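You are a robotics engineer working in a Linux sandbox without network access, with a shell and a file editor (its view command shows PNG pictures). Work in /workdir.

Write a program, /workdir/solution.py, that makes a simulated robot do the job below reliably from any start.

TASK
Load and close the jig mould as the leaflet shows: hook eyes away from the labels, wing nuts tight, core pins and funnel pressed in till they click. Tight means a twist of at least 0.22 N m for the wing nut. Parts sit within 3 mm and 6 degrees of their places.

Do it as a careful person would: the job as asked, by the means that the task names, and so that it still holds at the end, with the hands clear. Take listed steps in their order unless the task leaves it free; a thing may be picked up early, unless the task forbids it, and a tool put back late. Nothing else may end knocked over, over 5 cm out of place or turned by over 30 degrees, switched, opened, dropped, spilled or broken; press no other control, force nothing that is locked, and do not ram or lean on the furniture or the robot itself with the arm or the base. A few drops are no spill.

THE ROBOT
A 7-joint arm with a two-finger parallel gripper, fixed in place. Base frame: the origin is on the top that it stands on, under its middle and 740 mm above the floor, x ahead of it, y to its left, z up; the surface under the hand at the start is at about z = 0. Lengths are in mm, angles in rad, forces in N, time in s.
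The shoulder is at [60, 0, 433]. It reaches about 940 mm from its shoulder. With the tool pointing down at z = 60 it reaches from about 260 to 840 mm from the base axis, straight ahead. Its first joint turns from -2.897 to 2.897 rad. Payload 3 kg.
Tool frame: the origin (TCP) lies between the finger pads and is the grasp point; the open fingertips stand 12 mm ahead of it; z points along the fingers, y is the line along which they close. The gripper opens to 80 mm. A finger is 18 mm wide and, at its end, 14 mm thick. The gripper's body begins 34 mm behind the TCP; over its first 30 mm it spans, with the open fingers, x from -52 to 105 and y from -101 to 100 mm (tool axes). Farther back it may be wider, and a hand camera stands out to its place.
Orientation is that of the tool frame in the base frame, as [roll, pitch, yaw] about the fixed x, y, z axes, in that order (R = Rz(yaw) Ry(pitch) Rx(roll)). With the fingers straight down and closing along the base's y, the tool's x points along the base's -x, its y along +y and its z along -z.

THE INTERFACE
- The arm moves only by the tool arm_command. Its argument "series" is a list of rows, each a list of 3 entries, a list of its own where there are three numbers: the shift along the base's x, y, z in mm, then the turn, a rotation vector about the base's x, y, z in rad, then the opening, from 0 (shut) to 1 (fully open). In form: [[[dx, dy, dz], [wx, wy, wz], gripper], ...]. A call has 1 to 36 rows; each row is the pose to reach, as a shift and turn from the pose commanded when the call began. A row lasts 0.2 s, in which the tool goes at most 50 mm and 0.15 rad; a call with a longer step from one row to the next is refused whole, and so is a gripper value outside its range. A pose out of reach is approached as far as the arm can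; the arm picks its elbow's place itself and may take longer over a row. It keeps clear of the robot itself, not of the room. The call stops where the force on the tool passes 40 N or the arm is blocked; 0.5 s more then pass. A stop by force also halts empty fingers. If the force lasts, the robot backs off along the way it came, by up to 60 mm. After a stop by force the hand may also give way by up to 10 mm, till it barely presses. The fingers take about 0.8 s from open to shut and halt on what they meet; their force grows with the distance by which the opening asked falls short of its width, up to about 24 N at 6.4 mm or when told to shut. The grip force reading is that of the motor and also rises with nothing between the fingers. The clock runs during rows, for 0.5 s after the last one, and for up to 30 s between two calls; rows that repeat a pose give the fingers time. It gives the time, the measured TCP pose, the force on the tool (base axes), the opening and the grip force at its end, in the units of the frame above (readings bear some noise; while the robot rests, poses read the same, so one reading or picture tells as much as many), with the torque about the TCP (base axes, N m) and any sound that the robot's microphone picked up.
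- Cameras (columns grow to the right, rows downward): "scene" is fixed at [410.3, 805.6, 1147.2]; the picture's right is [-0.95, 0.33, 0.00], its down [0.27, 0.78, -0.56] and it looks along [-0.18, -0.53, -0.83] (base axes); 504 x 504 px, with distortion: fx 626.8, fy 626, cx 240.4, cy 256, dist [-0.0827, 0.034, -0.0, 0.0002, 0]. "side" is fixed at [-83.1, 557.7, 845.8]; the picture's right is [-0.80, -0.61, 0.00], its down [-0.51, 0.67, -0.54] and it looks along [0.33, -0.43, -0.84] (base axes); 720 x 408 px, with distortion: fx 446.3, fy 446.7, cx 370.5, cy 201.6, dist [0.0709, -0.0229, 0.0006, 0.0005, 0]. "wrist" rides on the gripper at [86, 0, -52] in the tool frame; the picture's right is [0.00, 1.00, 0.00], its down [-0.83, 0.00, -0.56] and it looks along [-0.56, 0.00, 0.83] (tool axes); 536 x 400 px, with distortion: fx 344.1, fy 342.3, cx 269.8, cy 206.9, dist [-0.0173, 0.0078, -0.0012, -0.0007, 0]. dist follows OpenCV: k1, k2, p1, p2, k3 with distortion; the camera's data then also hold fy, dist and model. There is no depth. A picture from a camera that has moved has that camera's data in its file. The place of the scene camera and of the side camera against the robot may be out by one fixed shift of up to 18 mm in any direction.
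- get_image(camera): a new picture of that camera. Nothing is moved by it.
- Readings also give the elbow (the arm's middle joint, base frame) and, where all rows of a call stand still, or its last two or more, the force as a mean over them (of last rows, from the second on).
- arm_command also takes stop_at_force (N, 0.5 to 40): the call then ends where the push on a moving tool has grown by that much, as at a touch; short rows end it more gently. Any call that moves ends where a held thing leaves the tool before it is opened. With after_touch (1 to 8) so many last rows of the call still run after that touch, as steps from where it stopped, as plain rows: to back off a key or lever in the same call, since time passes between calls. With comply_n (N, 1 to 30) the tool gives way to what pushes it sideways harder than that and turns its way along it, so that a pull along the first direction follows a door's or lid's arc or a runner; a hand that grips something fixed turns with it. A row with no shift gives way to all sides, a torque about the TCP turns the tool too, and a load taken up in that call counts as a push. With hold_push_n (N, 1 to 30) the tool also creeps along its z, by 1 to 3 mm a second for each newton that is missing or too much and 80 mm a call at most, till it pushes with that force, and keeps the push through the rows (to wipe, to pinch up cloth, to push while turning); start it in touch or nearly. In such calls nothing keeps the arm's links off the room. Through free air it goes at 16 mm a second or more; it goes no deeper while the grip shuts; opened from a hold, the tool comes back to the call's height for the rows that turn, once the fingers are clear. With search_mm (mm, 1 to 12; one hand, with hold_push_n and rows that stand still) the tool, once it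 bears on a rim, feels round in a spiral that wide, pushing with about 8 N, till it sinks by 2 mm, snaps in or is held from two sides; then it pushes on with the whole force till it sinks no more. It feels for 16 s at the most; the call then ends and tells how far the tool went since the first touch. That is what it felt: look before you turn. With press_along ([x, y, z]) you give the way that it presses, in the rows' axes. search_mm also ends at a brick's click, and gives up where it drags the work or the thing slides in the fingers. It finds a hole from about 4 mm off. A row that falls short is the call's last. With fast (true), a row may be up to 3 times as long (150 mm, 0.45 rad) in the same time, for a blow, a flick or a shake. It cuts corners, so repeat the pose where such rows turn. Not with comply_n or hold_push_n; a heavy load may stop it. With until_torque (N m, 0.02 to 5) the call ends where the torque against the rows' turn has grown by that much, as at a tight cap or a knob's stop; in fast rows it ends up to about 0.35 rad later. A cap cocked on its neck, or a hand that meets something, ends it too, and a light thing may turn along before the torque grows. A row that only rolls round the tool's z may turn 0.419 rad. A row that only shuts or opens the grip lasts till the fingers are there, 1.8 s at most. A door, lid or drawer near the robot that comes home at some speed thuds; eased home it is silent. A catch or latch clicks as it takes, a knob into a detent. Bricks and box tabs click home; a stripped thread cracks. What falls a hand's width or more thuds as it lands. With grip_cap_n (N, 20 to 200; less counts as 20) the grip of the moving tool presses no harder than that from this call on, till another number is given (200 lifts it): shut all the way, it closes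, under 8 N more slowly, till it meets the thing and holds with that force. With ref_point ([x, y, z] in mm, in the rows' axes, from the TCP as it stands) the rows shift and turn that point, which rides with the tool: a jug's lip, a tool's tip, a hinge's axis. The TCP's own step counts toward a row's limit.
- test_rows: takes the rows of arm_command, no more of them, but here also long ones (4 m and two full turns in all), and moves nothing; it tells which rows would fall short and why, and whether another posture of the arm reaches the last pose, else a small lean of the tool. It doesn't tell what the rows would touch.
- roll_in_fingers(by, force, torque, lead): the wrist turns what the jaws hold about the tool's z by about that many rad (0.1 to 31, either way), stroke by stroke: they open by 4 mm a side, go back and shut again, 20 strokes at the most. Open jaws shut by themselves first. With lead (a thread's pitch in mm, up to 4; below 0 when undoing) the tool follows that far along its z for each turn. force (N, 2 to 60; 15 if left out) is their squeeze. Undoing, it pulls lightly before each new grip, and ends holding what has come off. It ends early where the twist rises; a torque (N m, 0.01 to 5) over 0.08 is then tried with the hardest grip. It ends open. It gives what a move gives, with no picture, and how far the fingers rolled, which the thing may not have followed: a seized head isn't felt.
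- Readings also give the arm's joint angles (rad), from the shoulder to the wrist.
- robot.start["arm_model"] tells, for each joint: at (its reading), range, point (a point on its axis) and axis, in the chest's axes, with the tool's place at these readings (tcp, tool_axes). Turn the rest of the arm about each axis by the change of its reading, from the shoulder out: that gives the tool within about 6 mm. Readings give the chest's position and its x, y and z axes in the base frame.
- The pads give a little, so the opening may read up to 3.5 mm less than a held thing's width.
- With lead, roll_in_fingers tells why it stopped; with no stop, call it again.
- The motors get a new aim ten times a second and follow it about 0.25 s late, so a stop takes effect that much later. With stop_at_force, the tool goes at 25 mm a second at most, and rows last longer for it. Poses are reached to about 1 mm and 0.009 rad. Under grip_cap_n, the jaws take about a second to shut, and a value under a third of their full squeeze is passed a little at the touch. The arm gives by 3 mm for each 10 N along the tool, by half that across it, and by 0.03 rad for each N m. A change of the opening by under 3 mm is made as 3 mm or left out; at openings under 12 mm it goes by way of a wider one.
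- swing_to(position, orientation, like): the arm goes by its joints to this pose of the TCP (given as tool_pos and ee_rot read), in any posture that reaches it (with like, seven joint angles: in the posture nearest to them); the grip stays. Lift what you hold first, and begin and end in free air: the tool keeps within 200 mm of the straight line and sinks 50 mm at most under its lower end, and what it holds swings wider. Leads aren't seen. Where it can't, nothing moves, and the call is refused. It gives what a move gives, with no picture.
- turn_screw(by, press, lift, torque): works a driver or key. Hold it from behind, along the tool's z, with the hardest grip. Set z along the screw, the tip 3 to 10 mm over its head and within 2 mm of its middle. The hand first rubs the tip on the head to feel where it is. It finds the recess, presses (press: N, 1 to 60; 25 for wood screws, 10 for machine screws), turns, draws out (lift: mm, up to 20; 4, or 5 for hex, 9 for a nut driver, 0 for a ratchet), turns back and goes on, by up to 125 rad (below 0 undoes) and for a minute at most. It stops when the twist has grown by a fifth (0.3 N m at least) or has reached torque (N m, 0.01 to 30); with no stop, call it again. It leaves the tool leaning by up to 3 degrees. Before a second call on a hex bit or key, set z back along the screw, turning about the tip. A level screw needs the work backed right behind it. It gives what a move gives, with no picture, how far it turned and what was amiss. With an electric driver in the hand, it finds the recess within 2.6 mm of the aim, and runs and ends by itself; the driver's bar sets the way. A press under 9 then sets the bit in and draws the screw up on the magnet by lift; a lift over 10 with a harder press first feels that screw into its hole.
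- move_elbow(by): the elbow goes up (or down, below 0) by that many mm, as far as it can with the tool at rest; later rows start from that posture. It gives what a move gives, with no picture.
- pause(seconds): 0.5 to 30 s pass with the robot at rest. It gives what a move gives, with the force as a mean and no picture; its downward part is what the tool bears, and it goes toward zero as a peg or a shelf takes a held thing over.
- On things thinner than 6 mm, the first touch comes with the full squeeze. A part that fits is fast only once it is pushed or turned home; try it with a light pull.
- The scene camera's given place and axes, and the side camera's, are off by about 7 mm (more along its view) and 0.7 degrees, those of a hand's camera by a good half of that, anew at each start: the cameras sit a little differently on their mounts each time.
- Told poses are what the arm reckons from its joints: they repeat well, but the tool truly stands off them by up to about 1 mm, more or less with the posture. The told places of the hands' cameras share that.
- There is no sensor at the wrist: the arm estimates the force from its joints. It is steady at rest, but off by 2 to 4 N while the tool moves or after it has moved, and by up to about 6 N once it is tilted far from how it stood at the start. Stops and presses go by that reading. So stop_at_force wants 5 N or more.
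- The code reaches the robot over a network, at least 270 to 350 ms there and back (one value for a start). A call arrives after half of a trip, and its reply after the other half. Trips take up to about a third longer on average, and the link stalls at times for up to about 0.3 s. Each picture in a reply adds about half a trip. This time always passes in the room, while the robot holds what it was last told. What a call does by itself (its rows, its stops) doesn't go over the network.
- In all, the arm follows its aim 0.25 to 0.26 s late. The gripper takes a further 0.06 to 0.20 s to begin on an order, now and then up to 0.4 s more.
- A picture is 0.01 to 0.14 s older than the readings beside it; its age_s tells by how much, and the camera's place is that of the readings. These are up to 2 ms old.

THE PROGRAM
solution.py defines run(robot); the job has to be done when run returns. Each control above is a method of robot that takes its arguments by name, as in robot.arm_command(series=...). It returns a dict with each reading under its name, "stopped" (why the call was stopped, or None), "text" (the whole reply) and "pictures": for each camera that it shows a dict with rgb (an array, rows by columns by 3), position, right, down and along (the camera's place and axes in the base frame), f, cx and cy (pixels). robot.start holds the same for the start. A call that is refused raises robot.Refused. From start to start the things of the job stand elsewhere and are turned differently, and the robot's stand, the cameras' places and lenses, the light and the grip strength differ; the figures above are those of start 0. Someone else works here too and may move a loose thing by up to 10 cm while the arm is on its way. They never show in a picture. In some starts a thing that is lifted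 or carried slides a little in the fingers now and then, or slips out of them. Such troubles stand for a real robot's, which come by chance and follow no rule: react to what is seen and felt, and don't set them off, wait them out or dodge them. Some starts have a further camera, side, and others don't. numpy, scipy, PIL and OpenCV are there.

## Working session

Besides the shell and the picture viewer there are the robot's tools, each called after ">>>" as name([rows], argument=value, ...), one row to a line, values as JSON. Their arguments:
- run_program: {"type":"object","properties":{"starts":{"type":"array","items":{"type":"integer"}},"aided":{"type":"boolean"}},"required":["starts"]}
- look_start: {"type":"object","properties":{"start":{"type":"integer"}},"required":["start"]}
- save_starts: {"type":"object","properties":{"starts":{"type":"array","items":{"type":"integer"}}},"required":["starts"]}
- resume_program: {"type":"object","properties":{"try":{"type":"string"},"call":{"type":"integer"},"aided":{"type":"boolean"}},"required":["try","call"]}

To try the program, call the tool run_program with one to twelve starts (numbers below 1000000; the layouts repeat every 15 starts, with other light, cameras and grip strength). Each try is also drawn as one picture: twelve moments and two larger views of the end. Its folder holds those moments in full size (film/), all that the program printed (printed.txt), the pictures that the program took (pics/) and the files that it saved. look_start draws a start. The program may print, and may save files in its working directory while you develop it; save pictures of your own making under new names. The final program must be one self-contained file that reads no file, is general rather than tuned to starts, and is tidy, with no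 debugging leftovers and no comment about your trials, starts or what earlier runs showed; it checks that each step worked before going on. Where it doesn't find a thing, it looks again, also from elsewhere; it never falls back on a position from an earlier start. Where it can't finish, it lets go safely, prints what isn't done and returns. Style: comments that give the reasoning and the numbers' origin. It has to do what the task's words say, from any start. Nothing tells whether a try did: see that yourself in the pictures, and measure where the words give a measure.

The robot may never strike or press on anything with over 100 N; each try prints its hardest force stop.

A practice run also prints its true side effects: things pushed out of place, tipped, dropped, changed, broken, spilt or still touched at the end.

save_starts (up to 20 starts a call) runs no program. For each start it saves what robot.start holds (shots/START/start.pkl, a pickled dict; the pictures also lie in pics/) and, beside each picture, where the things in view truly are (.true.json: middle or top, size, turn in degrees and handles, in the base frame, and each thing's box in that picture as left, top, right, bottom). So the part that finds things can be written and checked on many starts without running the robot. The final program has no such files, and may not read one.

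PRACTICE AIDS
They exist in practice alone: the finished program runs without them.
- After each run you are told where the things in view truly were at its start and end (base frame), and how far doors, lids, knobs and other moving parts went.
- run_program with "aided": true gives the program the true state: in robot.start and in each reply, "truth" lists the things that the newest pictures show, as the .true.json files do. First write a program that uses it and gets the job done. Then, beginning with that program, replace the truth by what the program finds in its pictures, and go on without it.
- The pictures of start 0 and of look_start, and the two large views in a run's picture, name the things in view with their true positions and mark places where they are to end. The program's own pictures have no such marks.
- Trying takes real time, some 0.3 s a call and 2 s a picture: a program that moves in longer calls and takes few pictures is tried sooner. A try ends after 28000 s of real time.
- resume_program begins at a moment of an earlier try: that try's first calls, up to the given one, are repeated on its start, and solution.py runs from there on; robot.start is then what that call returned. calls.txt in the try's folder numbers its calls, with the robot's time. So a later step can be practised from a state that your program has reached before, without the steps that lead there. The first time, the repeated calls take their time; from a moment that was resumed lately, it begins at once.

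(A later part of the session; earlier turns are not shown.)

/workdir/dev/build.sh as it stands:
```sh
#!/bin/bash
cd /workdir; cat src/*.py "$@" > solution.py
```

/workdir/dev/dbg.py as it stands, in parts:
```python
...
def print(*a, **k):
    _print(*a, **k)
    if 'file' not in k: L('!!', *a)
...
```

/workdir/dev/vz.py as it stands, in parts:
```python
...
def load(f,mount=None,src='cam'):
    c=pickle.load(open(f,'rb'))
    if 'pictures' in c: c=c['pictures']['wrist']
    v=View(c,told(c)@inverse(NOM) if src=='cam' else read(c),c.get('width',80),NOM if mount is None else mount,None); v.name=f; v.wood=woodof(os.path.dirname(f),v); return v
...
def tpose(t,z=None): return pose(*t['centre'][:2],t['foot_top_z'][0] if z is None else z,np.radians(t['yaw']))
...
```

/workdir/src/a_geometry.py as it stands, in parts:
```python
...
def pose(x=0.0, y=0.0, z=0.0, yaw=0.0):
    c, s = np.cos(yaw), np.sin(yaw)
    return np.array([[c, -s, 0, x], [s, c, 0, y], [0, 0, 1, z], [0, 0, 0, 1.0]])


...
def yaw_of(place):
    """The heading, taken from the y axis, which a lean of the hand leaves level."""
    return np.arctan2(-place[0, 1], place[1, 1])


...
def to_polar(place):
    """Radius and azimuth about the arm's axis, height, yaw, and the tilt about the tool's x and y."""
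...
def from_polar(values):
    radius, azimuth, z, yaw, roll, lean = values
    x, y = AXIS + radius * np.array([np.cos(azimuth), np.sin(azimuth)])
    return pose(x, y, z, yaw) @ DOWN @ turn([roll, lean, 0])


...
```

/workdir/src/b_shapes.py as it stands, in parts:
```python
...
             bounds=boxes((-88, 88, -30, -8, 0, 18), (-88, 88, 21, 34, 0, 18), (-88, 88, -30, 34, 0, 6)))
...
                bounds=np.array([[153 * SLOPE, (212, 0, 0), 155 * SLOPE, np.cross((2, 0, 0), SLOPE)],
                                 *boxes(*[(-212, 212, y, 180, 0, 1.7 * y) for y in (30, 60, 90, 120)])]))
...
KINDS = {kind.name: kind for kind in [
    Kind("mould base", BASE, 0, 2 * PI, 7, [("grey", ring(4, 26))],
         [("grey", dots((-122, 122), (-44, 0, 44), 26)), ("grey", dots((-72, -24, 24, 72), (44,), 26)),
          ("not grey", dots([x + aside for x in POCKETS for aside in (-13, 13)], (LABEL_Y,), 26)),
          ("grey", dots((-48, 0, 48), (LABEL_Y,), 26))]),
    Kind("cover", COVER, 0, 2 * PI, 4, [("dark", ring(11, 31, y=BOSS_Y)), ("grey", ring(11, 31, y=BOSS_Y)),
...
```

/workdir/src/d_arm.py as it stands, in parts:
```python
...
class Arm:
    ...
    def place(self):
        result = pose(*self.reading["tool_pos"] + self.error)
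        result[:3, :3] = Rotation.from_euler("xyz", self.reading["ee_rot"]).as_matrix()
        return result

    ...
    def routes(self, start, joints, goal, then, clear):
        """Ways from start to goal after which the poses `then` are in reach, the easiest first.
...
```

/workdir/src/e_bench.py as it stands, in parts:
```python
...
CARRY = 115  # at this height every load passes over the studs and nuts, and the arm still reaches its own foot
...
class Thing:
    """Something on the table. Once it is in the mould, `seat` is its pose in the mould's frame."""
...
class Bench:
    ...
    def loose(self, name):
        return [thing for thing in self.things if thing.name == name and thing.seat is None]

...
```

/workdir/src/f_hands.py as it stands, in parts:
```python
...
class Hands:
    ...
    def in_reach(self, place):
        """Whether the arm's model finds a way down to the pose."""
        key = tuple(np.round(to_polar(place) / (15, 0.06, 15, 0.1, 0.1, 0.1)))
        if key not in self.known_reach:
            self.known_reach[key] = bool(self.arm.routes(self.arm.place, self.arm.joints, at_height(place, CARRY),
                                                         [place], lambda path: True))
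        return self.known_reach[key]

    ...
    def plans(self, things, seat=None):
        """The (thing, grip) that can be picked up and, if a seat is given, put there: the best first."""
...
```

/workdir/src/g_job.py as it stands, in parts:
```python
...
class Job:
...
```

```bash
cd /workdir; cut -c1-420 runs/032_start15/log.txt | head -70
```

```text
[0] == finding the parts t 0.0 cpu 0
[34] survey 10 views; mount [1.9 1.1 1.6 0.  0.1 0.1] strangers 20 cpu 53
[34]     mould base 244,66,-90; leaflet 506,124,-88; cover 420,63,-87; red insert 175,351,-70; blue insert 387,282,-69; yellow insert 432,349,-102; green insert 161,243,-67; funnel 367,-292,0; core pin 306,-225,-0; core pin 314,-321,-0; core pin 302,-177,-0; core pin 310,-273,0; wing nut 334,415,75; wing nut 313,336,133; washer 189,423,-0; washer 256,438,-0; hook 164,-293,-107; hook 178,-247,-106; hook 192,-201,-106;
[34] == the red insert t 71.7 cpu 53
[39]  v11 measure red insert True err [-0.2  0.6 -0. ] 0.2
[41]  v12 measure red insert True err [-0.3  0.6  0. ] 0.2
[43]    cmd {'stop_at_force': 7} z 23.2 F [-0.3, 0.3, 3.4] T -0.06 w 48.1 
[44]  picked red insert [  0.  -14.   23.5 180.    0.   90. ] w 31.5 q [ 0.79  0.74  0.22  2.43 -1.66  0.15 -0.88]
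[49]  v13 held 0.88 [ 0.8  0.  -0.8  0.2 -0.3  0.3] err [-1.   0.8  0.2] 0.1
[49]  v13 mould 0.91 [244.78  65.62   0.28] -89.88
[52]  v14 held 0.87 [ 1.1 -0.  -0.9  0.3 -0.4  0.4] err [0.1 0.8 0.1] -0.0
[52]  v14 mould 0.86 [244.95  65.68   0.42] -89.94
[53]    cmd {'stop_at_force': 6} z 47.2 F [-1.5, -1.3, 2.0] T -0.07 w 31.5 stopped in row 6: the force on the tool changed by as much a
[54]    cmd {'hold_push_n': 12} z 46.3 F [-2.3, -1.0, 9.8] T -0.09 w 31.2 
[54]  let go at 5.3
[60]    cmd {'stop_at_force': 6} z 51.2 F [1.6, -0.9, 0.6] T -0.04 w 12.5 stopped in row 11: the force on the tool changed by as much 
[61]    cmd {'hold_push_n': 28} z 48.0 F [3.3, 0.4, 26.8] T -0.08 w 12.5 
[63]  pushed -0.4 False
[66]  v15 mould 0.78 [244.94  66.54   0.23] -90.17
[66]  v15 inspect [ 0.1  0.3  0.  -0.   0.1  0.2] err [-0.9  0.5  0.2] -0.2
[66] == the blue insert t 122.7 cpu 55
[71]  v16 measure blue insert True err [-0.   0.6 -0. ] 0.4
[73]  v17 measure blue insert True err [-0.2  0.5  0. ] 0.4
[74]    cmd {'stop_at_force': 7} z 22.8 F [0.7, 1.2, 3.1] T -0.17 w 47.6 
[75]  picked blue insert [  0.  -14.   23.5 180.    0.   90. ] w 31.5 q [ 0.43  0.74  0.09  2.37 -1.13  0.07 -1.9 ]
[80]  v18 held 0.92 [ 0.7 -0.1 -0.6 -0.3 -0.2 -0.2] err [-0.3  0.6  0.7] 0.1
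[80]  v18 mould 0.89 [245.39  66.9    0.44] -90.13
[83]  v19 held 0.9 [ 0.7 -0.1 -0.6 -0.4 -0.2 -0.3] err [0.6 1.2 0.5] 0.2
[83]  v19 mould 0.89 [245.05  66.72   0.27] -90.09
[85]  v20 held 0.87 [ 0.7 -0.1 -0.6 -0.5 -0.2 -0.3] err [0.4 1.3 0.1] 0.2
[85]  v20 mould 0.89 [245.05  66.92   0.02] -90.1
[87]  v21 held 0.88 [ 0.7 -0.1 -0.6 -0.5 -0.2 -0.3] err [ 0.3  0.4 -0. ] 0.2
[87]  v21 mould 0.9 [244.98  66.66   0.22] -90.05
[89]    cmd {'stop_at_force': 6} z 45.4 F [-0.5, 0.8, 1.4] T -0.04 w 31.5 stopped in row 7: the force on the tool changed by as much a
[90]    cmd {'hold_push_n': 12} z 44.6 F [-0.3, 0.5, 9.8] T -0.14 w 31.5 
[90]  let go at 3.5
[96]    cmd {'stop_at_force': 6} z 51.3 F [-1.5, -0.3, 1.9] T -0.05 w 12.2 stopped in row 11: the force on the tool changed by as much 
[97]    cmd {'hold_push_n': 28} z 48.1 F [1.1, 0.3, 27.9] T -0.12 w 12.2 
[99]  pushed -0.2 False
[102]  v22 mould 0.76 [245.24  66.92   0.58] -90.01
[102]  v22 inspect [ 0.   0.2 -0.1  0.1 -0.   0.2] err [0.2 0.9 0.6] -0.0
[102] == the yellow insert t 172.9 cpu 57
[107]  v23 measure yellow insert True err [-0.   0.9 -0. ] -0.0
[109]  v24 measure yellow insert True err [-0.4  1.1  0. ] -0.1
[111]    cmd {'stop_at_force': 7} z 23.1 F [-0.5, 0.8, 0.6] T -0.06 w 47.8 
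[112]  picked yellow insert [  0.  -26.   23.5 180.    0.   90. ] w 31.5 q [ 0.42  0.81  0.24  2.19 -0.83  0.24 -1.52]
[117]  v25 held 0.82 [-0.2 -0.1 -0.6  0.  -0.3 -0.4] err [0.2 0.5 0.4] 0.2
[117]  v25 mould 0.88 [245.13  67.18   0.37] -90.17
[120]  v26 held 0.8 [-0.3 -0.1 -0.6  0.1 -0.2 -0.4] err [-0.9  0.7 -0.2] -0.2
[120]  v26 mould 0.83 [244.82  67.     0.25] -90.11
[122]  v27 held 0.78 [-0.3 -0.1 -0.5  0.1 -0.3 -0.5] err [-0.6  0.6  0.3] -0.1
[122]  v27 mould 0.8 [244.86  66.89   0.16] -90.09
[124]  v28 held 0.78 [-0.3 -0.1 -0.6  0.1 -0.2 -0.4] err [-0.4  0.2  0.3] -0.2
[124]  v28 mould 0.83 [244.98  66.84   0.35] -90.13
[126]    cmd {'stop_at_force': 6} z 48.2 F [-1.1, 0.4, 3.3] T 0.03 w 31.5 stopped in row 6: the force on the tool changed by as much a
[127]    cmd {'hold_push_n': 14, 'search_mm': 3} z 41.9 F [0.6, -0.1, 2.0] T 0.05 w 31.5 stopped in row 5: it sank and bears again, or is held from t
[128]    cmd {'hold_push_n': 12} z 41.6 F [1.3, 0.0, 13.2] T 0.05 w 31.5 
[128]  let go at 1.6
[134]    cmd {'stop_at_force': 6} z 50.9 F [-0.7, 1.0, 1.3] T 0.04 w 12.5 stopped in row 11: the force on the tool changed by as much 
[135]    cmd {'hold_push_n': 28} z 49.7 F [0.4, -1.5, 27.4] T -0.09 w 12.5 
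[137]  pushed 1.4 False
[140]  v29 mould 0.76 [245.32  67.78   0.73] -90.32
[140]  v29 inspect [ 0.1 -0.4  0.2  1.2 -0.   0.1] err [ 0.2  0.8 -0.3] 0.7
[140] == the green insert t 229.9 cpu 60
[141] !! Not done: the green insert and what follows it (no green insert can be reached).
```

```bash
cd /workdir; cat > dev/off.py <<'E'
from vz import *
import json
class FakeRobot:
    def __init__(s,st): s.start=st
def bench_for(k):
    st=pickle.load(open(f'/workdir/shots/{k}/start.pkl','rb')); T={}
    for f in glob.glob(f'/workdir/shots/{k}/pics/*.true.json'):
        j=json.load(open(f)); j=j if isinstance(j,list) else j.get('things',j)
        for t in j: T[(t['name'],tuple(t['centre'][:2]))]=t
    job=Job(FakeRobot(st)); b=job.bench
    for t in T.values():
        nm={'mould base':'mould base','mould cover':'cover','heavy jig hook':'hook','dowel pin':'dowel','thick washer':'washer','wing nut':'wing nut','cavity insert':'red insert'}[t['name']]
        th=Thing(nm,KINDS[nm].shape,tpose(t,KINDS[nm].height)); b.things.append(th)
        if nm=='mould base': b.mould=th
    H=b.loose('hook')
    if len(H)==4: b.things.append(Thing('rack',RACK,pose(*np.mean([h.place[:2,3] for h in H],0),0,yaw_of(H[0].place))))
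    b.things.append(Thing('leaflet',LEAFLET,b.mould.place@pose(-30,225)))
    a=job.arm; az=to_polar(b.mould.place)[1]; goal=from_polar([350,az,CARRY,az,0,0])
    q=a.routes(a.place,a.joints,goal,[],lambda p:True)[0][-1]
    a.reading=dict(st,tool_pos=list(goal[:3,3]),ee_rot=Rotation.from_matrix(goal[:3,:3]).as_euler('xyz')); a.reading['joint angles']=q
    return job
if __name__=='__main__':
  for k in range(15):
    job=bench_for(k); b=job.bench; h=job.hands; out=[]; t0=time.time()
    for nm,seat in (('red insert',pose(-72,0,18)),('hook',pose(72,-3,33.6)),('dowel',pose(113,24,14)),('cover',pose(z=36)),('washer',pose(113,-20,46)),('wing nut',pose(113,-20,54))):
        for t in b.loose(nm):
            p=next((p for p in h.plans([t],seat) if h.in_reach(t.place@p[1].place)),None)
            if p is None or p[1].cost>.25 : out.append(f"{nm[-6:]}({t.place[0,3]:.0f},{t.place[1,3]:.0f}):"+('NONE' if p is None else f"y{p[1].place[1,3]:.0f} yaw{np.degrees(yaw_of(p[1].place)):.0f} lean{to_polar(p[1].place)[5]:.1f}"))
    print(k,len(b.things),f'{time.time()-t0:.0f}s',*out)
E
dev/build.sh; cd dev; python3 off.py
```

```text
0 18 2s insert(162,242):NONE hook(206,-156):NONE cover(421,62):NONE
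1 18 2s insert(105,227):NONE hook(102,-178):NONE hook(126,-220):NONE ng nut(431,371):y0 yaw90 lean0.0
2 18 1s
3 18 2s hook(76,-175):NONE hook(54,-218):NONE
4 18 3s insert(100,276):NONE insert(315,228):NONE ng nut(470,388):y0 yaw90 lean0.0
5 18 2s insert(89,290):NONE hook(154,-166):NONE hook(137,-211):NONE cover(405,74):NONE
6 18 3s insert(269,-163):y0 yaw-0 lean0.0
7 18 2s insert(92,-219):y0 yaw180 lean0.0 ng nut(233,77):NONE
8 18 3s hook(189,-125):NONE ng nut(492,347):NONE
9 18 2s insert(135,249):y25 yaw-90 lean-0.4 insert(187,127):NONE hook(83,-195):NONE hook(90,-242):NONE cover(407,-48):NONE
10 18 3s insert(245,246):NONE hook(226,-147):NONE cover(413,84):NONETraceback (most recent call last):
  File "/workdir/dev/off.py", line 24, in <module>
    job=bench_for(k); b=job.bench; h=job.hands; out=[]; t0=time.time()
  File "/workdir/dev/off.py", line 12, in bench_for
    nm={'mould base':'mould base','mould cover':'cover','heavy jig hook':'hook','dowel pin':'dowel','thick washer':'washer','wing nut':'wing nut','cavity insert':'red insert'}[t['name']]
       ~~~~~~~~~~~~~~~~~~~~~~~~~~~~~~~~~~~~~~~~~~~~~~~~~~~~~~~~~~~~~~~~~~~~~~~~~~~~~~~~~~~~~~~~~~~~~~~~~~~~~~~~~~~~~~~~~~~~~~~~~~~~~~~~~~~~~~~~~~~~~~~~~~~~~~~~~~~~~~~~~~~~~~~~^^^^^^^^^^^
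KeyError: 'core pin'
```

```bash
cd /workdir; ls; wc -l src/*.py dev/*.py; cat src/a_geometry.py src/b_shapes.py
```

```text
dev
pics
runs
shots
solution.py
src
start0
view
   163 src/a_geometry.py
   175 src/b_shapes.py
   257 src/c_vision.py
   217 src/d_arm.py
   258 src/e_bench.py
   180 src/f_hands.py
   312 src/g_job.py
    63 dev/base0.py
    66 dev/base1.py
    17 dev/cam.py
    27 dev/ctl.py
     5 dev/d5.py
    75 dev/dbg.py
    37 dev/fit2.py
    17 dev/fit3.py
    32 dev/fit4.py
    20 dev/fit5.py
    34 dev/fitbase.py
    23 dev/fitbase2.py
   100 dev/geo.py
    35 dev/kin.py
    27 dev/leaf.py
    15 dev/mont.py
    29 dev/off.py
    27 dev/t1.py
    11 dev/t10.py
    13 dev/t11.py
     7 dev/t12.py
    30 dev/t2.py
    15 dev/t3.py
    27 dev/t4.py
     8 dev/t5.py
    41 dev/t6.py
    23 dev/t7.py
    22 dev/t8.py
    16 dev/t9.py
    19 dev/t_prec.py
    42 dev/t_tour.py
     4 dev/topng.py
    72 dev/tour.py
    47 dev/vz.py
  2608 total
"""Load and close the jig mould.

The leaflet's order is kept: inserts, hooks, dowels, cover, washers, wing nuts, core pins, funnel.

Everything is measured with the wrist camera, by fitting the edges of the parts' shapes to its
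pictures. A part is measured from close by before it is gripped, then again in the fingers together
with the mould, and a third time in its place after it was let go. Lengths are in mm, angles in rad,
forces in N. A pose is a 4 x 4 matrix in the robot's base frame unless its name says otherwise.
"""
import itertools

import cv2
import numpy as np
from scipy.ndimage import map_coordinates
from scipy.spatial.transform import Rotation

PI = np.pi
inverse = np.linalg.inv


class Trouble(Exception):
    """A step did not work out; the caller may try it again or give up."""


class NoWay(Trouble):
    """The arm cannot get to a pose."""


class Lost(Trouble):
    """A thing is not where it was thought to be."""


# ----------------------------------------------------------------------------------------------
# Poses and boxes
# ----------------------------------------------------------------------------------------------

DOWN = np.diag([-1.0, 1.0, -1.0, 1.0])  # the tool with its fingers down and its camera towards -x
AXIS = np.array([60.0, 0.0])  # where the arm's first joint stands


def pose(x=0.0, y=0.0, z=0.0, yaw=0.0):
    c, s = np.cos(yaw), np.sin(yaw)
    return np.array([[c, -s, 0, x], [s, c, 0, y], [0, 0, 1, z], [0, 0, 0, 1.0]])


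def turn(vector):
    """The pose that turns by a rotation vector."""
    result = np.eye(4)
    result[:3, :3] = cv2.Rodrigues(np.array(vector, float))[0]
    return result


def hand(x, y, z, yaw, lean=0.0):
    """A tool pose; at yaw 0 the camera is on the -x side, and a lean over 0 lifts the camera."""
    return pose(x, y, z, yaw) @ DOWN @ turn([0, lean, 0])


def shifted(place, x=0.0, y=0.0, z=0.0):
    """The pose moved along the base's axes."""
    return pose(x, y, z) @ place


def at_height(place, z):
    return shifted(place, z=z - place[2, 3])


def spun(place, angle):
    """The pose turned about the upright through its own origin."""
    return pose(*place[:3, 3], angle) @ pose(*-place[:3, 3]) @ place


def apply(place, points):
    return np.asarray(points, float) @ place[:3, :3].T + place[:3, 3]


def yaw_of(place):
    """The heading, taken from the y axis, which a lean of the hand leaves level."""
    return np.arctan2(-place[0, 1], place[1, 1])


def tilt_of(place):
    return np.arccos(min(1.0, abs(place[2, 2])))


def turn_between(a, b):
    return Rotation.from_matrix(b[:3, :3] @ a[:3, :3].T).as_rotvec()


def distance(a, b):
    return np.linalg.norm(a[:3, 3] - b[:3, 3])


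def wrapped(angle):
    return (angle + PI) % (2 * PI) - PI


def unit(vectors):
    vectors = np.asarray(vectors, float)
    return vectors / np.maximum(np.linalg.norm(vectors, axis=-1, keepdims=True), 1e-9)


def between(start, path, step, step_angle=0.13):
    """Poses along straight lines through the path, at most step mm and step_angle rad apart."""
    poses = []
    for end in path:
        spin, shift = turn_between(start, end), end[:3, 3] - start[:3, 3]
        count = int(np.ceil(max(np.linalg.norm(shift) / step, np.linalg.norm(spin) / step_angle, 1)))
        for share in np.arange(1, count + 1) / count:
            poses.append(turn(spin * share) @ start)
            poses[-1][:3, 3] = start[:3, 3] + shift * share
        start = end
    return poses


def to_polar(place):
    """Radius and azimuth about the arm's axis, height, yaw, and the tilt about the tool's x and y."""
    x, y = place[:2, 3] - AXIS
    tipping = np.cross([0, 0, -1.0], place[:3, 2])
    tipping = unit(tipping) * np.arccos(np.clip(-place[2, 2], -1, 1))
    upright = turn(-tipping) @ place
    return np.r_[np.hypot(x, y), np.arctan2(y, x), place[2, 3], yaw_of(upright), (tipping @ upright[:3, :3])[:2]]


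def from_polar(values):
    radius, azimuth, z, yaw, roll, lean = values
    x, y = AXIS + radius * np.array([np.cos(azimuth), np.sin(azimuth)])
    return pose(x, y, z, yaw) @ DOWN @ turn([roll, lean, 0])


def arc(start, end):
    """Poses between two polar ones: the way leads round the robot, not through it."""
    change = np.abs(end - start)
    length = np.linalg.norm([change[0], change[1] * max(start[0], end[0]), change[2]])
    count = int(np.ceil(max(length / 40, np.linalg.norm(change[3:]) / 0.12, 1)))
    return [from_polar(start + (end - start) * k / count) for k in range(1, count + 1)]


def boxes(*spans):
    """Boxes from (x0, x1, y0, y1, z0, z1), each as four rows: middle, then three half edges."""
    spans = np.array(spans, float).reshape(-1, 3, 2)
    return np.concatenate([spans.mean(2)[:, None], np.diff(spans) / 2 * np.eye(3)], 1)


def moved(place, solids):
    result = solids @ place[:3, :3].T
    result[:, 0] += place[:3, 3]
    return result


def gap(first, second):
    """The least distance between two sets of boxes (a lower bound, by separating axes)."""
    if not len(first) or not len(second):
        return np.inf
    sizes = [np.linalg.norm(solids[:, 1:], axis=(1, 2)) for solids in (first, second)]
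    rough = np.linalg.norm(first[:, None, 0] - second[None, :, 0], axis=2) - sizes[0][:, None] - sizes[1]
    i, j = np.nonzero(rough <= max(rough.min(), 30))
    a, b = first[i], second[j]
    axes = unit(np.concatenate([a[:, 1:], b[:, 1:], np.cross(a[:, 1:, None], b[:, None, 1:]).reshape(-1, 9, 3)], 1))
    reach = np.abs(axes @ np.concatenate([a[:, 1:], b[:, 1:]], 1).transpose(0, 2, 1)).sum(2)
    apart = np.abs(np.einsum("nak,nk->na", axes, a[:, 0] - b[:, 0])) - reach
    return np.where(reach > 1e-3, apart, -np.inf).max(1).min()


# ----------------------------------------------------------------------------------------------
# The shapes of the things, measured in pictures of them. The origin is under a thing's middle;
# on the mould, x runs along the row of pockets and y away from the labels.
# ----------------------------------------------------------------------------------------------

def line(start, end, step=4.0):
    """Samples of an edge, each as a point and a direction. Corners are left out: they are blurred."""
    start, end = np.array(start, float), np.array(end, float)
    count = max(1, round(np.linalg.norm(end - start) / step))
    shares = (np.arange(count)[:, None] + 0.5) / count
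    return np.c_[start + (end - start) * shares, np.tile(unit(end - start), (count, 1))]


def outline(corners, z, step=4.0):
    return np.vstack([line((*a, z), (*b, z), step) for a, b in zip(corners, corners[1:])])


def rectangle(x0, x1, y0, y1, z, step=4.0):
    return outline([(x0, y0), (x1, y0), (x1, y1), (x0, y1), (x0, y0)], z, step)


def circle(x, y, z, radius, count=16, first=0.0, last=2 * PI):
    angles = first + (np.arange(count) + 0.5) * (last - first) / count
    c, s = np.cos(angles), np.sin(angles)
    return np.c_[x + radius * c, y + radius * s, 0 * c + z, -s, c, 0 * c]


class Shape:
    """Sharp edges, and the solid blocks, upright rounds (x, y, radius, z0, z1) and wire of a thing."""

    def __init__(self, edges=(), blocks=(), rounds=(), wire=None, bounds=None):
        self.edges = np.vstack([np.zeros((0, 6)), *edges])
        self.blocks, self.rounds, self.wire = np.reshape(blocks, (-1, 6)), np.reshape(rounds, (-1, 5)), wire
        solids = [*self.blocks, *[(x - r, x + r, y - r, y + r, z0, z1) for x, y, r, z0, z1 in self.rounds]]
        self.boxes = boxes(*solids) if bounds is None else bounds
        self.top = (self.boxes[:, 0, 2] + np.abs(self.boxes[:, 1:, 2]).sum(1)).max()

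    def contours(self, eye):
        """The sharp edges, and the outlines of the round pieces as seen from the eye."""
        edges = [self.edges]
        for x, y, radius, z0, z1 in self.rounds:
            away = np.hypot(eye[0] - x, eye[1] - y)
            if away > 2 * radius:
                for angle in np.arctan2(eye[1] - y, eye[0] - x) + np.arccos(radius / away) * np.array([-1, 1]):
                    side = x + radius * np.cos(angle), y + radius * np.sin(angle)
                    edges.append(line((*side, z0 + 1.5), (*side, z1 - 1.5), 2.5))
        if self.wire is not None:
            aside = WIRE_RADIUS * unit(np.cross(self.wire[:, 3:], eye - self.wire[:, :3]))
            edges += [self.wire + np.c_[side * aside, 0 * aside] for side in (-1, 1)]
        return np.vstack(edges)

    def hides(self, points, eye, margin):
        """Which points lie behind the thing, grown by the margin, as seen from the eye."""
        ray = eye - points
        ray[np.abs(ray) < 1e-6] = 1e-6
        hidden = np.zeros(len(points), bool)
        for block in self.blocks:
            a, b = (block[::2] - margin - points) / ray, (block[1::2] + margin - points) / ray
            hidden |= np.minimum(a, b).max(1).clip(0) < np.maximum(a, b).min(1).clip(None, 1)
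        for x, y, radius, z0, z1 in self.rounds:
            a, b = (z0 - margin - points[:, 2]) / ray[:, 2], (z1 + margin - points[:, 2]) / ray[:, 2]
            first, last = np.minimum(a, b).clip(0), np.maximum(a, b).clip(None, 1)
            nearest = (((x, y) - points[:, :2]) * ray[:, :2]).sum(1) / (ray[:, :2] ** 2).sum(1)
            closest = points[:, :2] + np.clip(nearest, first, last)[:, None] * ray[:, :2]
            hidden |= (first < last) & (np.linalg.norm(closest - (x, y), axis=1) < radius + margin)
        return hidden


POCKETS = (-72.0, -24.0, 24.0, 72.0)
ENDS = (-113.0, 113.0)  # x of the studs and of the dowels
STUD_Y, DOWEL_Y, LABEL_Y, BOSS_Y = -20.0, 24.0, -45.0, -10.0
PIN_X, PIN_Y = -5.0, 23.2  # a core pin's hole, from the middle of its pocket
WIRE_RADIUS = 1.1

BASE = Shape([rectangle(-130, 130, -52, 52, 26, 6)]
             + [rectangle(x - 16.65, x + 16.65, -36.6, 36.6, 26, 8) for x in POCKETS]
             + [rectangle(x - 17.9, x + 17.9, -50.5, -39.3, 26, 7) for x in POCKETS]
             + [circle(x, DOWEL_Y, 26, 6.25) for x in ENDS],
             [(-130, 130, -52, 52, 0, 26)], [(x, STUD_Y, 3.9, 26, 63) for x in ENDS])
INSERT = Shape([outline([(side * x, y) for x, y in corners], 18, 3) for side in (-1, 1) for corners in
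                ([(0, -36), (16, -36), (16, -3), (11.7, -3), (11.7, -31.8), (0, -31.8)],
                 [(0, 36), (16, 36), (16, 15), (11.7, 15), (11.7, 29.2), (0, 29.2)])]
               + [circle(0, -20, 18, 5.7)], [(-16, 16, -36, 36, 0, 18)])
HOOK = Shape(wire=np.vstack([line((-9, 26, 1.1), (-9, -16.5, 1.1), 2.5), circle(0, -16.5, 1.1, 9, 12, PI, 2 * PI),
                             line((9, -16.5, 1.1), (8.4, -10, 1.1), 2.5), line((-8, 27, 1.1), (2, 27, 1.1), 2),
                             circle(5.7, 27, 1.1, 2.6, 7, -2.4, 2.4)]), bounds=boxes((-10, 10, -26.5, 30.5, 0, 2.2)))
DOWEL = Shape([circle(0, 0, 40, 4.5), circle(0, 0, 38.5, 6)], rounds=[(0, 0, 6, 0, 38.5)])
COVER = Shape([rectangle(-130, 130, -38, 38, 10, 5), circle(0, BOSS_Y, 31, 16, 20), circle(0, BOSS_Y, 31, 6.2, 10),
               circle(0, BOSS_Y, 10, 16, 20)]
              + [circle(x, y, 10, r) for x in ENDS for y, r in ((DOWEL_Y, 6.26), (STUD_Y, 4.67))]
              + [circle(x + PIN_X, PIN_Y, 10, 1.95, 8) for x in POCKETS],
              [(-130, 130, -38, 38, 0, 10)], [(0, BOSS_Y, 16, 10, 31)])
WASHER = Shape([circle(0, 0, 8, 10.8, 28), circle(0, 0, 8, 4.4, 20)], rounds=[(0, 0, 11, 0, 8)])
WING = [(8, 1), (12, 4), (19, 11), (19, 17), (15.5, 20.5), (11, 20.3), (7.5, 11)]  # its outline, as (x, z)
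NUT = Shape([circle(0, 0, 10, 7.3, 24), circle(0, 0, 10, 4.4, 20)]
            + [line((side * x0, y, z0), (side * x1, y, z1), 2.5) for side in (-1, 1) for y in (-2, 2)
               for (x0, z0), (x1, z1) in zip(WING[1:], WING[2:])],
            [span for side in (-1, 1) for span in ((*sorted((side * 11.5, side * 18)), -2, 2, 10, 18.5),
                                                   (*sorted((side * 8, side * 12)), -2, 2, 4, 12))],
            [(0, 0, 7.7, 0, 10)], bounds=boxes((-19, 19, -2, 2, 0, 21), (-8, 8, -8, 8, 0, 10)))
PIN = Shape([circle(0, 0, 14, 6.9, 24), circle(0, 0, 0, 7, 16)], rounds=[(0, 0, 7, 0, 14)])  # the origin is under its head
FUNNEL = Shape([circle(0, 0, 20, 15, 28), circle(0, 0, 20, 12.35, 24)],  # the origin is under its cup
               bounds=boxes((-15, 15, -15, 15, 0, 20)))
RACK = Shape([rectangle(-88, 88, -30, -8, 18, 6), rectangle(-88, 88, 21, 34, 18, 6)],
             bounds=boxes((-88, 88, -30, -8, 0, 18), (-88, 88, 21, 34, 0, 18), (-88, 88, -30, 34, 0, 6)))


SLOPE = np.array([0, np.sin(PI / 6), np.cos(PI / 6)])  # the leaflet leans back by 30 degrees
LEAFLET = Shape([line((-208, 0, 1), (208, 0, 1), 8)]
                + [line((x, 0, 1), (x, 0, 1) + 150 * SLOPE, 5) for x in (-208, 208)],
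                bounds=np.array([[153 * SLOPE, (212, 0, 0), 155 * SLOPE, np.cross((2, 0, 0), SLOPE)],
                                 *boxes(*[(-212, 212, y, 180, 0, 1.7 * y) for y in (30, 60, 90, 120)])]))


def fingers(opening):
    """The fingers in the tool's frame. The edges are those of their faces towards the camera."""
    edges, blocks = [], []
    for side in (-1, 1):
        y = side * opening / 2
        edges += [line((8.75, y + side * out, 7), (8.75, y + side * out, -6), 1.3) for out in (9.4, 14.25)]
        edges.append(line((8.75, y + side * 2, 9.3), (8.75, y + side * 9, 9.3), 0.7))
        blocks += [(-9, 9, *sorted((y, y + side * 14.5)), -8, 10),
                   (-10.5, 10.5, *sorted((y + side * 4, y + side * 27)), -34, -6)]
    return Shape(edges, blocks)


def ring(radius, z, x=0.0, y=0.0, count=8):
    return circle(x, y, z, radius, count)[:, :3]


def dots(xs, ys, z):
    return np.array([(x, y, z) for x in xs for y in ys], float)


class Kind:
    """A sort of thing, and how to know it by its colours.

    It waits at `height`, looks the same after a turn of `period` (0 if it is round) and is sought on
    a lattice of `step`. `rings` and `patches` are (tint, points); the rings lie round one upright, so
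    they can be checked before the thing's turn is known.
    """

    def __init__(self, name, shape, height, period, step, rings, patches=()):
        self.name, self.shape, self.height, self.period, self.step = name, shape, height, period, step
        self.rings, self.patches, self.pivot = list(rings), list(patches), rings[0][1].mean(0) * (1, 1, 0)
        self.radius = np.linalg.norm(shape.contours(np.array([0, 0, 1e3]))[:, :2] - self.pivot[:2], axis=1).max()


INSERT_TINTS = ("red", "blue", "yellow", "green")
KINDS = {kind.name: kind for kind in [
    Kind("mould base", BASE, 0, 2 * PI, 7, [("grey", ring(4, 26))],
         [("grey", dots((-122, 122), (-44, 0, 44), 26)), ("grey", dots((-72, -24, 24, 72), (44,), 26)),
          ("not grey", dots([x + aside for x in POCKETS for aside in (-13, 13)], (LABEL_Y,), 26)),
          ("grey", dots((-48, 0, 48), (LABEL_Y,), 26))]),
    Kind("cover", COVER, 0, 2 * PI, 4, [("dark", ring(11, 31, y=BOSS_Y)), ("grey", ring(11, 31, y=BOSS_Y)),
                                        ("not dark", ring(50, 10, y=BOSS_Y))],
         [("grey", dots((-123, -70, 70, 123), (-32, 0, 32), 10)), ("not grey", dots((-142, 142), (-25, 0, 25), 0))]),
    *[Kind(tint + " insert", INSERT, 0, 2 * PI, 2, [("grey", ring(2, 18, y=-20, count=4)), (tint, ring(11, 18, y=-20))],
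           [(tint, dots((-12, 12), (0, 16, 32), 18))]) for tint in INSERT_TINTS],
    Kind("hook", HOOK, 18.3, 2 * PI, 1.3, [("thin", dots((0,), (-25.5,), 1.1)), ("wood", ring(16, 1.1, y=-25.5))],
         [("thin", HOOK.wire[17:29:2, :3]), ("thin", dots((-5, 0, 3, 8), (27,), 1.1)),
          ("thin", dots((-9,), (-14, -10, 4, 14, 22, 25), 1.1)), ("not thin", dots((-13.5, -4.5), (-15, 5, 14, 22), 1.1))]),
    Kind("dowel", DOWEL, 7, 0, 1.5, [("grey", ring(2.5, 40)), ("not white", ring(2.5, 40)), ("wood", ring(16, 40, count=12))]),
    Kind("washer", WASHER, 0, 0, 1.5, [("yellow", ring(7.7, 8, count=12)), ("wood", ring(19, 4, count=12))]),
    Kind("wing nut", NUT, 0, PI, 1.5, [("not wood", ring(6, 10, count=12)), ("wood", ring(27, 10, count=12))],
         [("steel", np.vstack([ring(6, 10), dots((-15, -13, 13, 15), (0,), 19)]))]),
    Kind("core pin", PIN, 18, 0, 1.5, [("grey", ring(4.5, 14)), ("white", ring(4.5, 14)), ("wood", ring(19, 10, count=12))]),
    Kind("funnel", FUNNEL, 18, 0, 2, [("orange", ring(12, 20, count=12)), ("not orange", ring(25, 18, count=12))]),
    Kind("leaflet", LEAFLET, 0, 2 * PI, 8, [("grey", dots((0,), (4,), 7))],
         [("wood", dots((-200, -160, 160, 200), (-8,), 0)), ("grey", dots((-199, -100, 100, 199), (4,), 7)),
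          ("grey", np.vstack([dots((-199, -100, 0, 100, 199), (up / 2,), up * 0.87) for up in (50, 100)])),
          ("not grey", np.vstack([dots((-220, 220), (0,), 0), dots((-220, 220), (15,), 26)]))]),
]}
```

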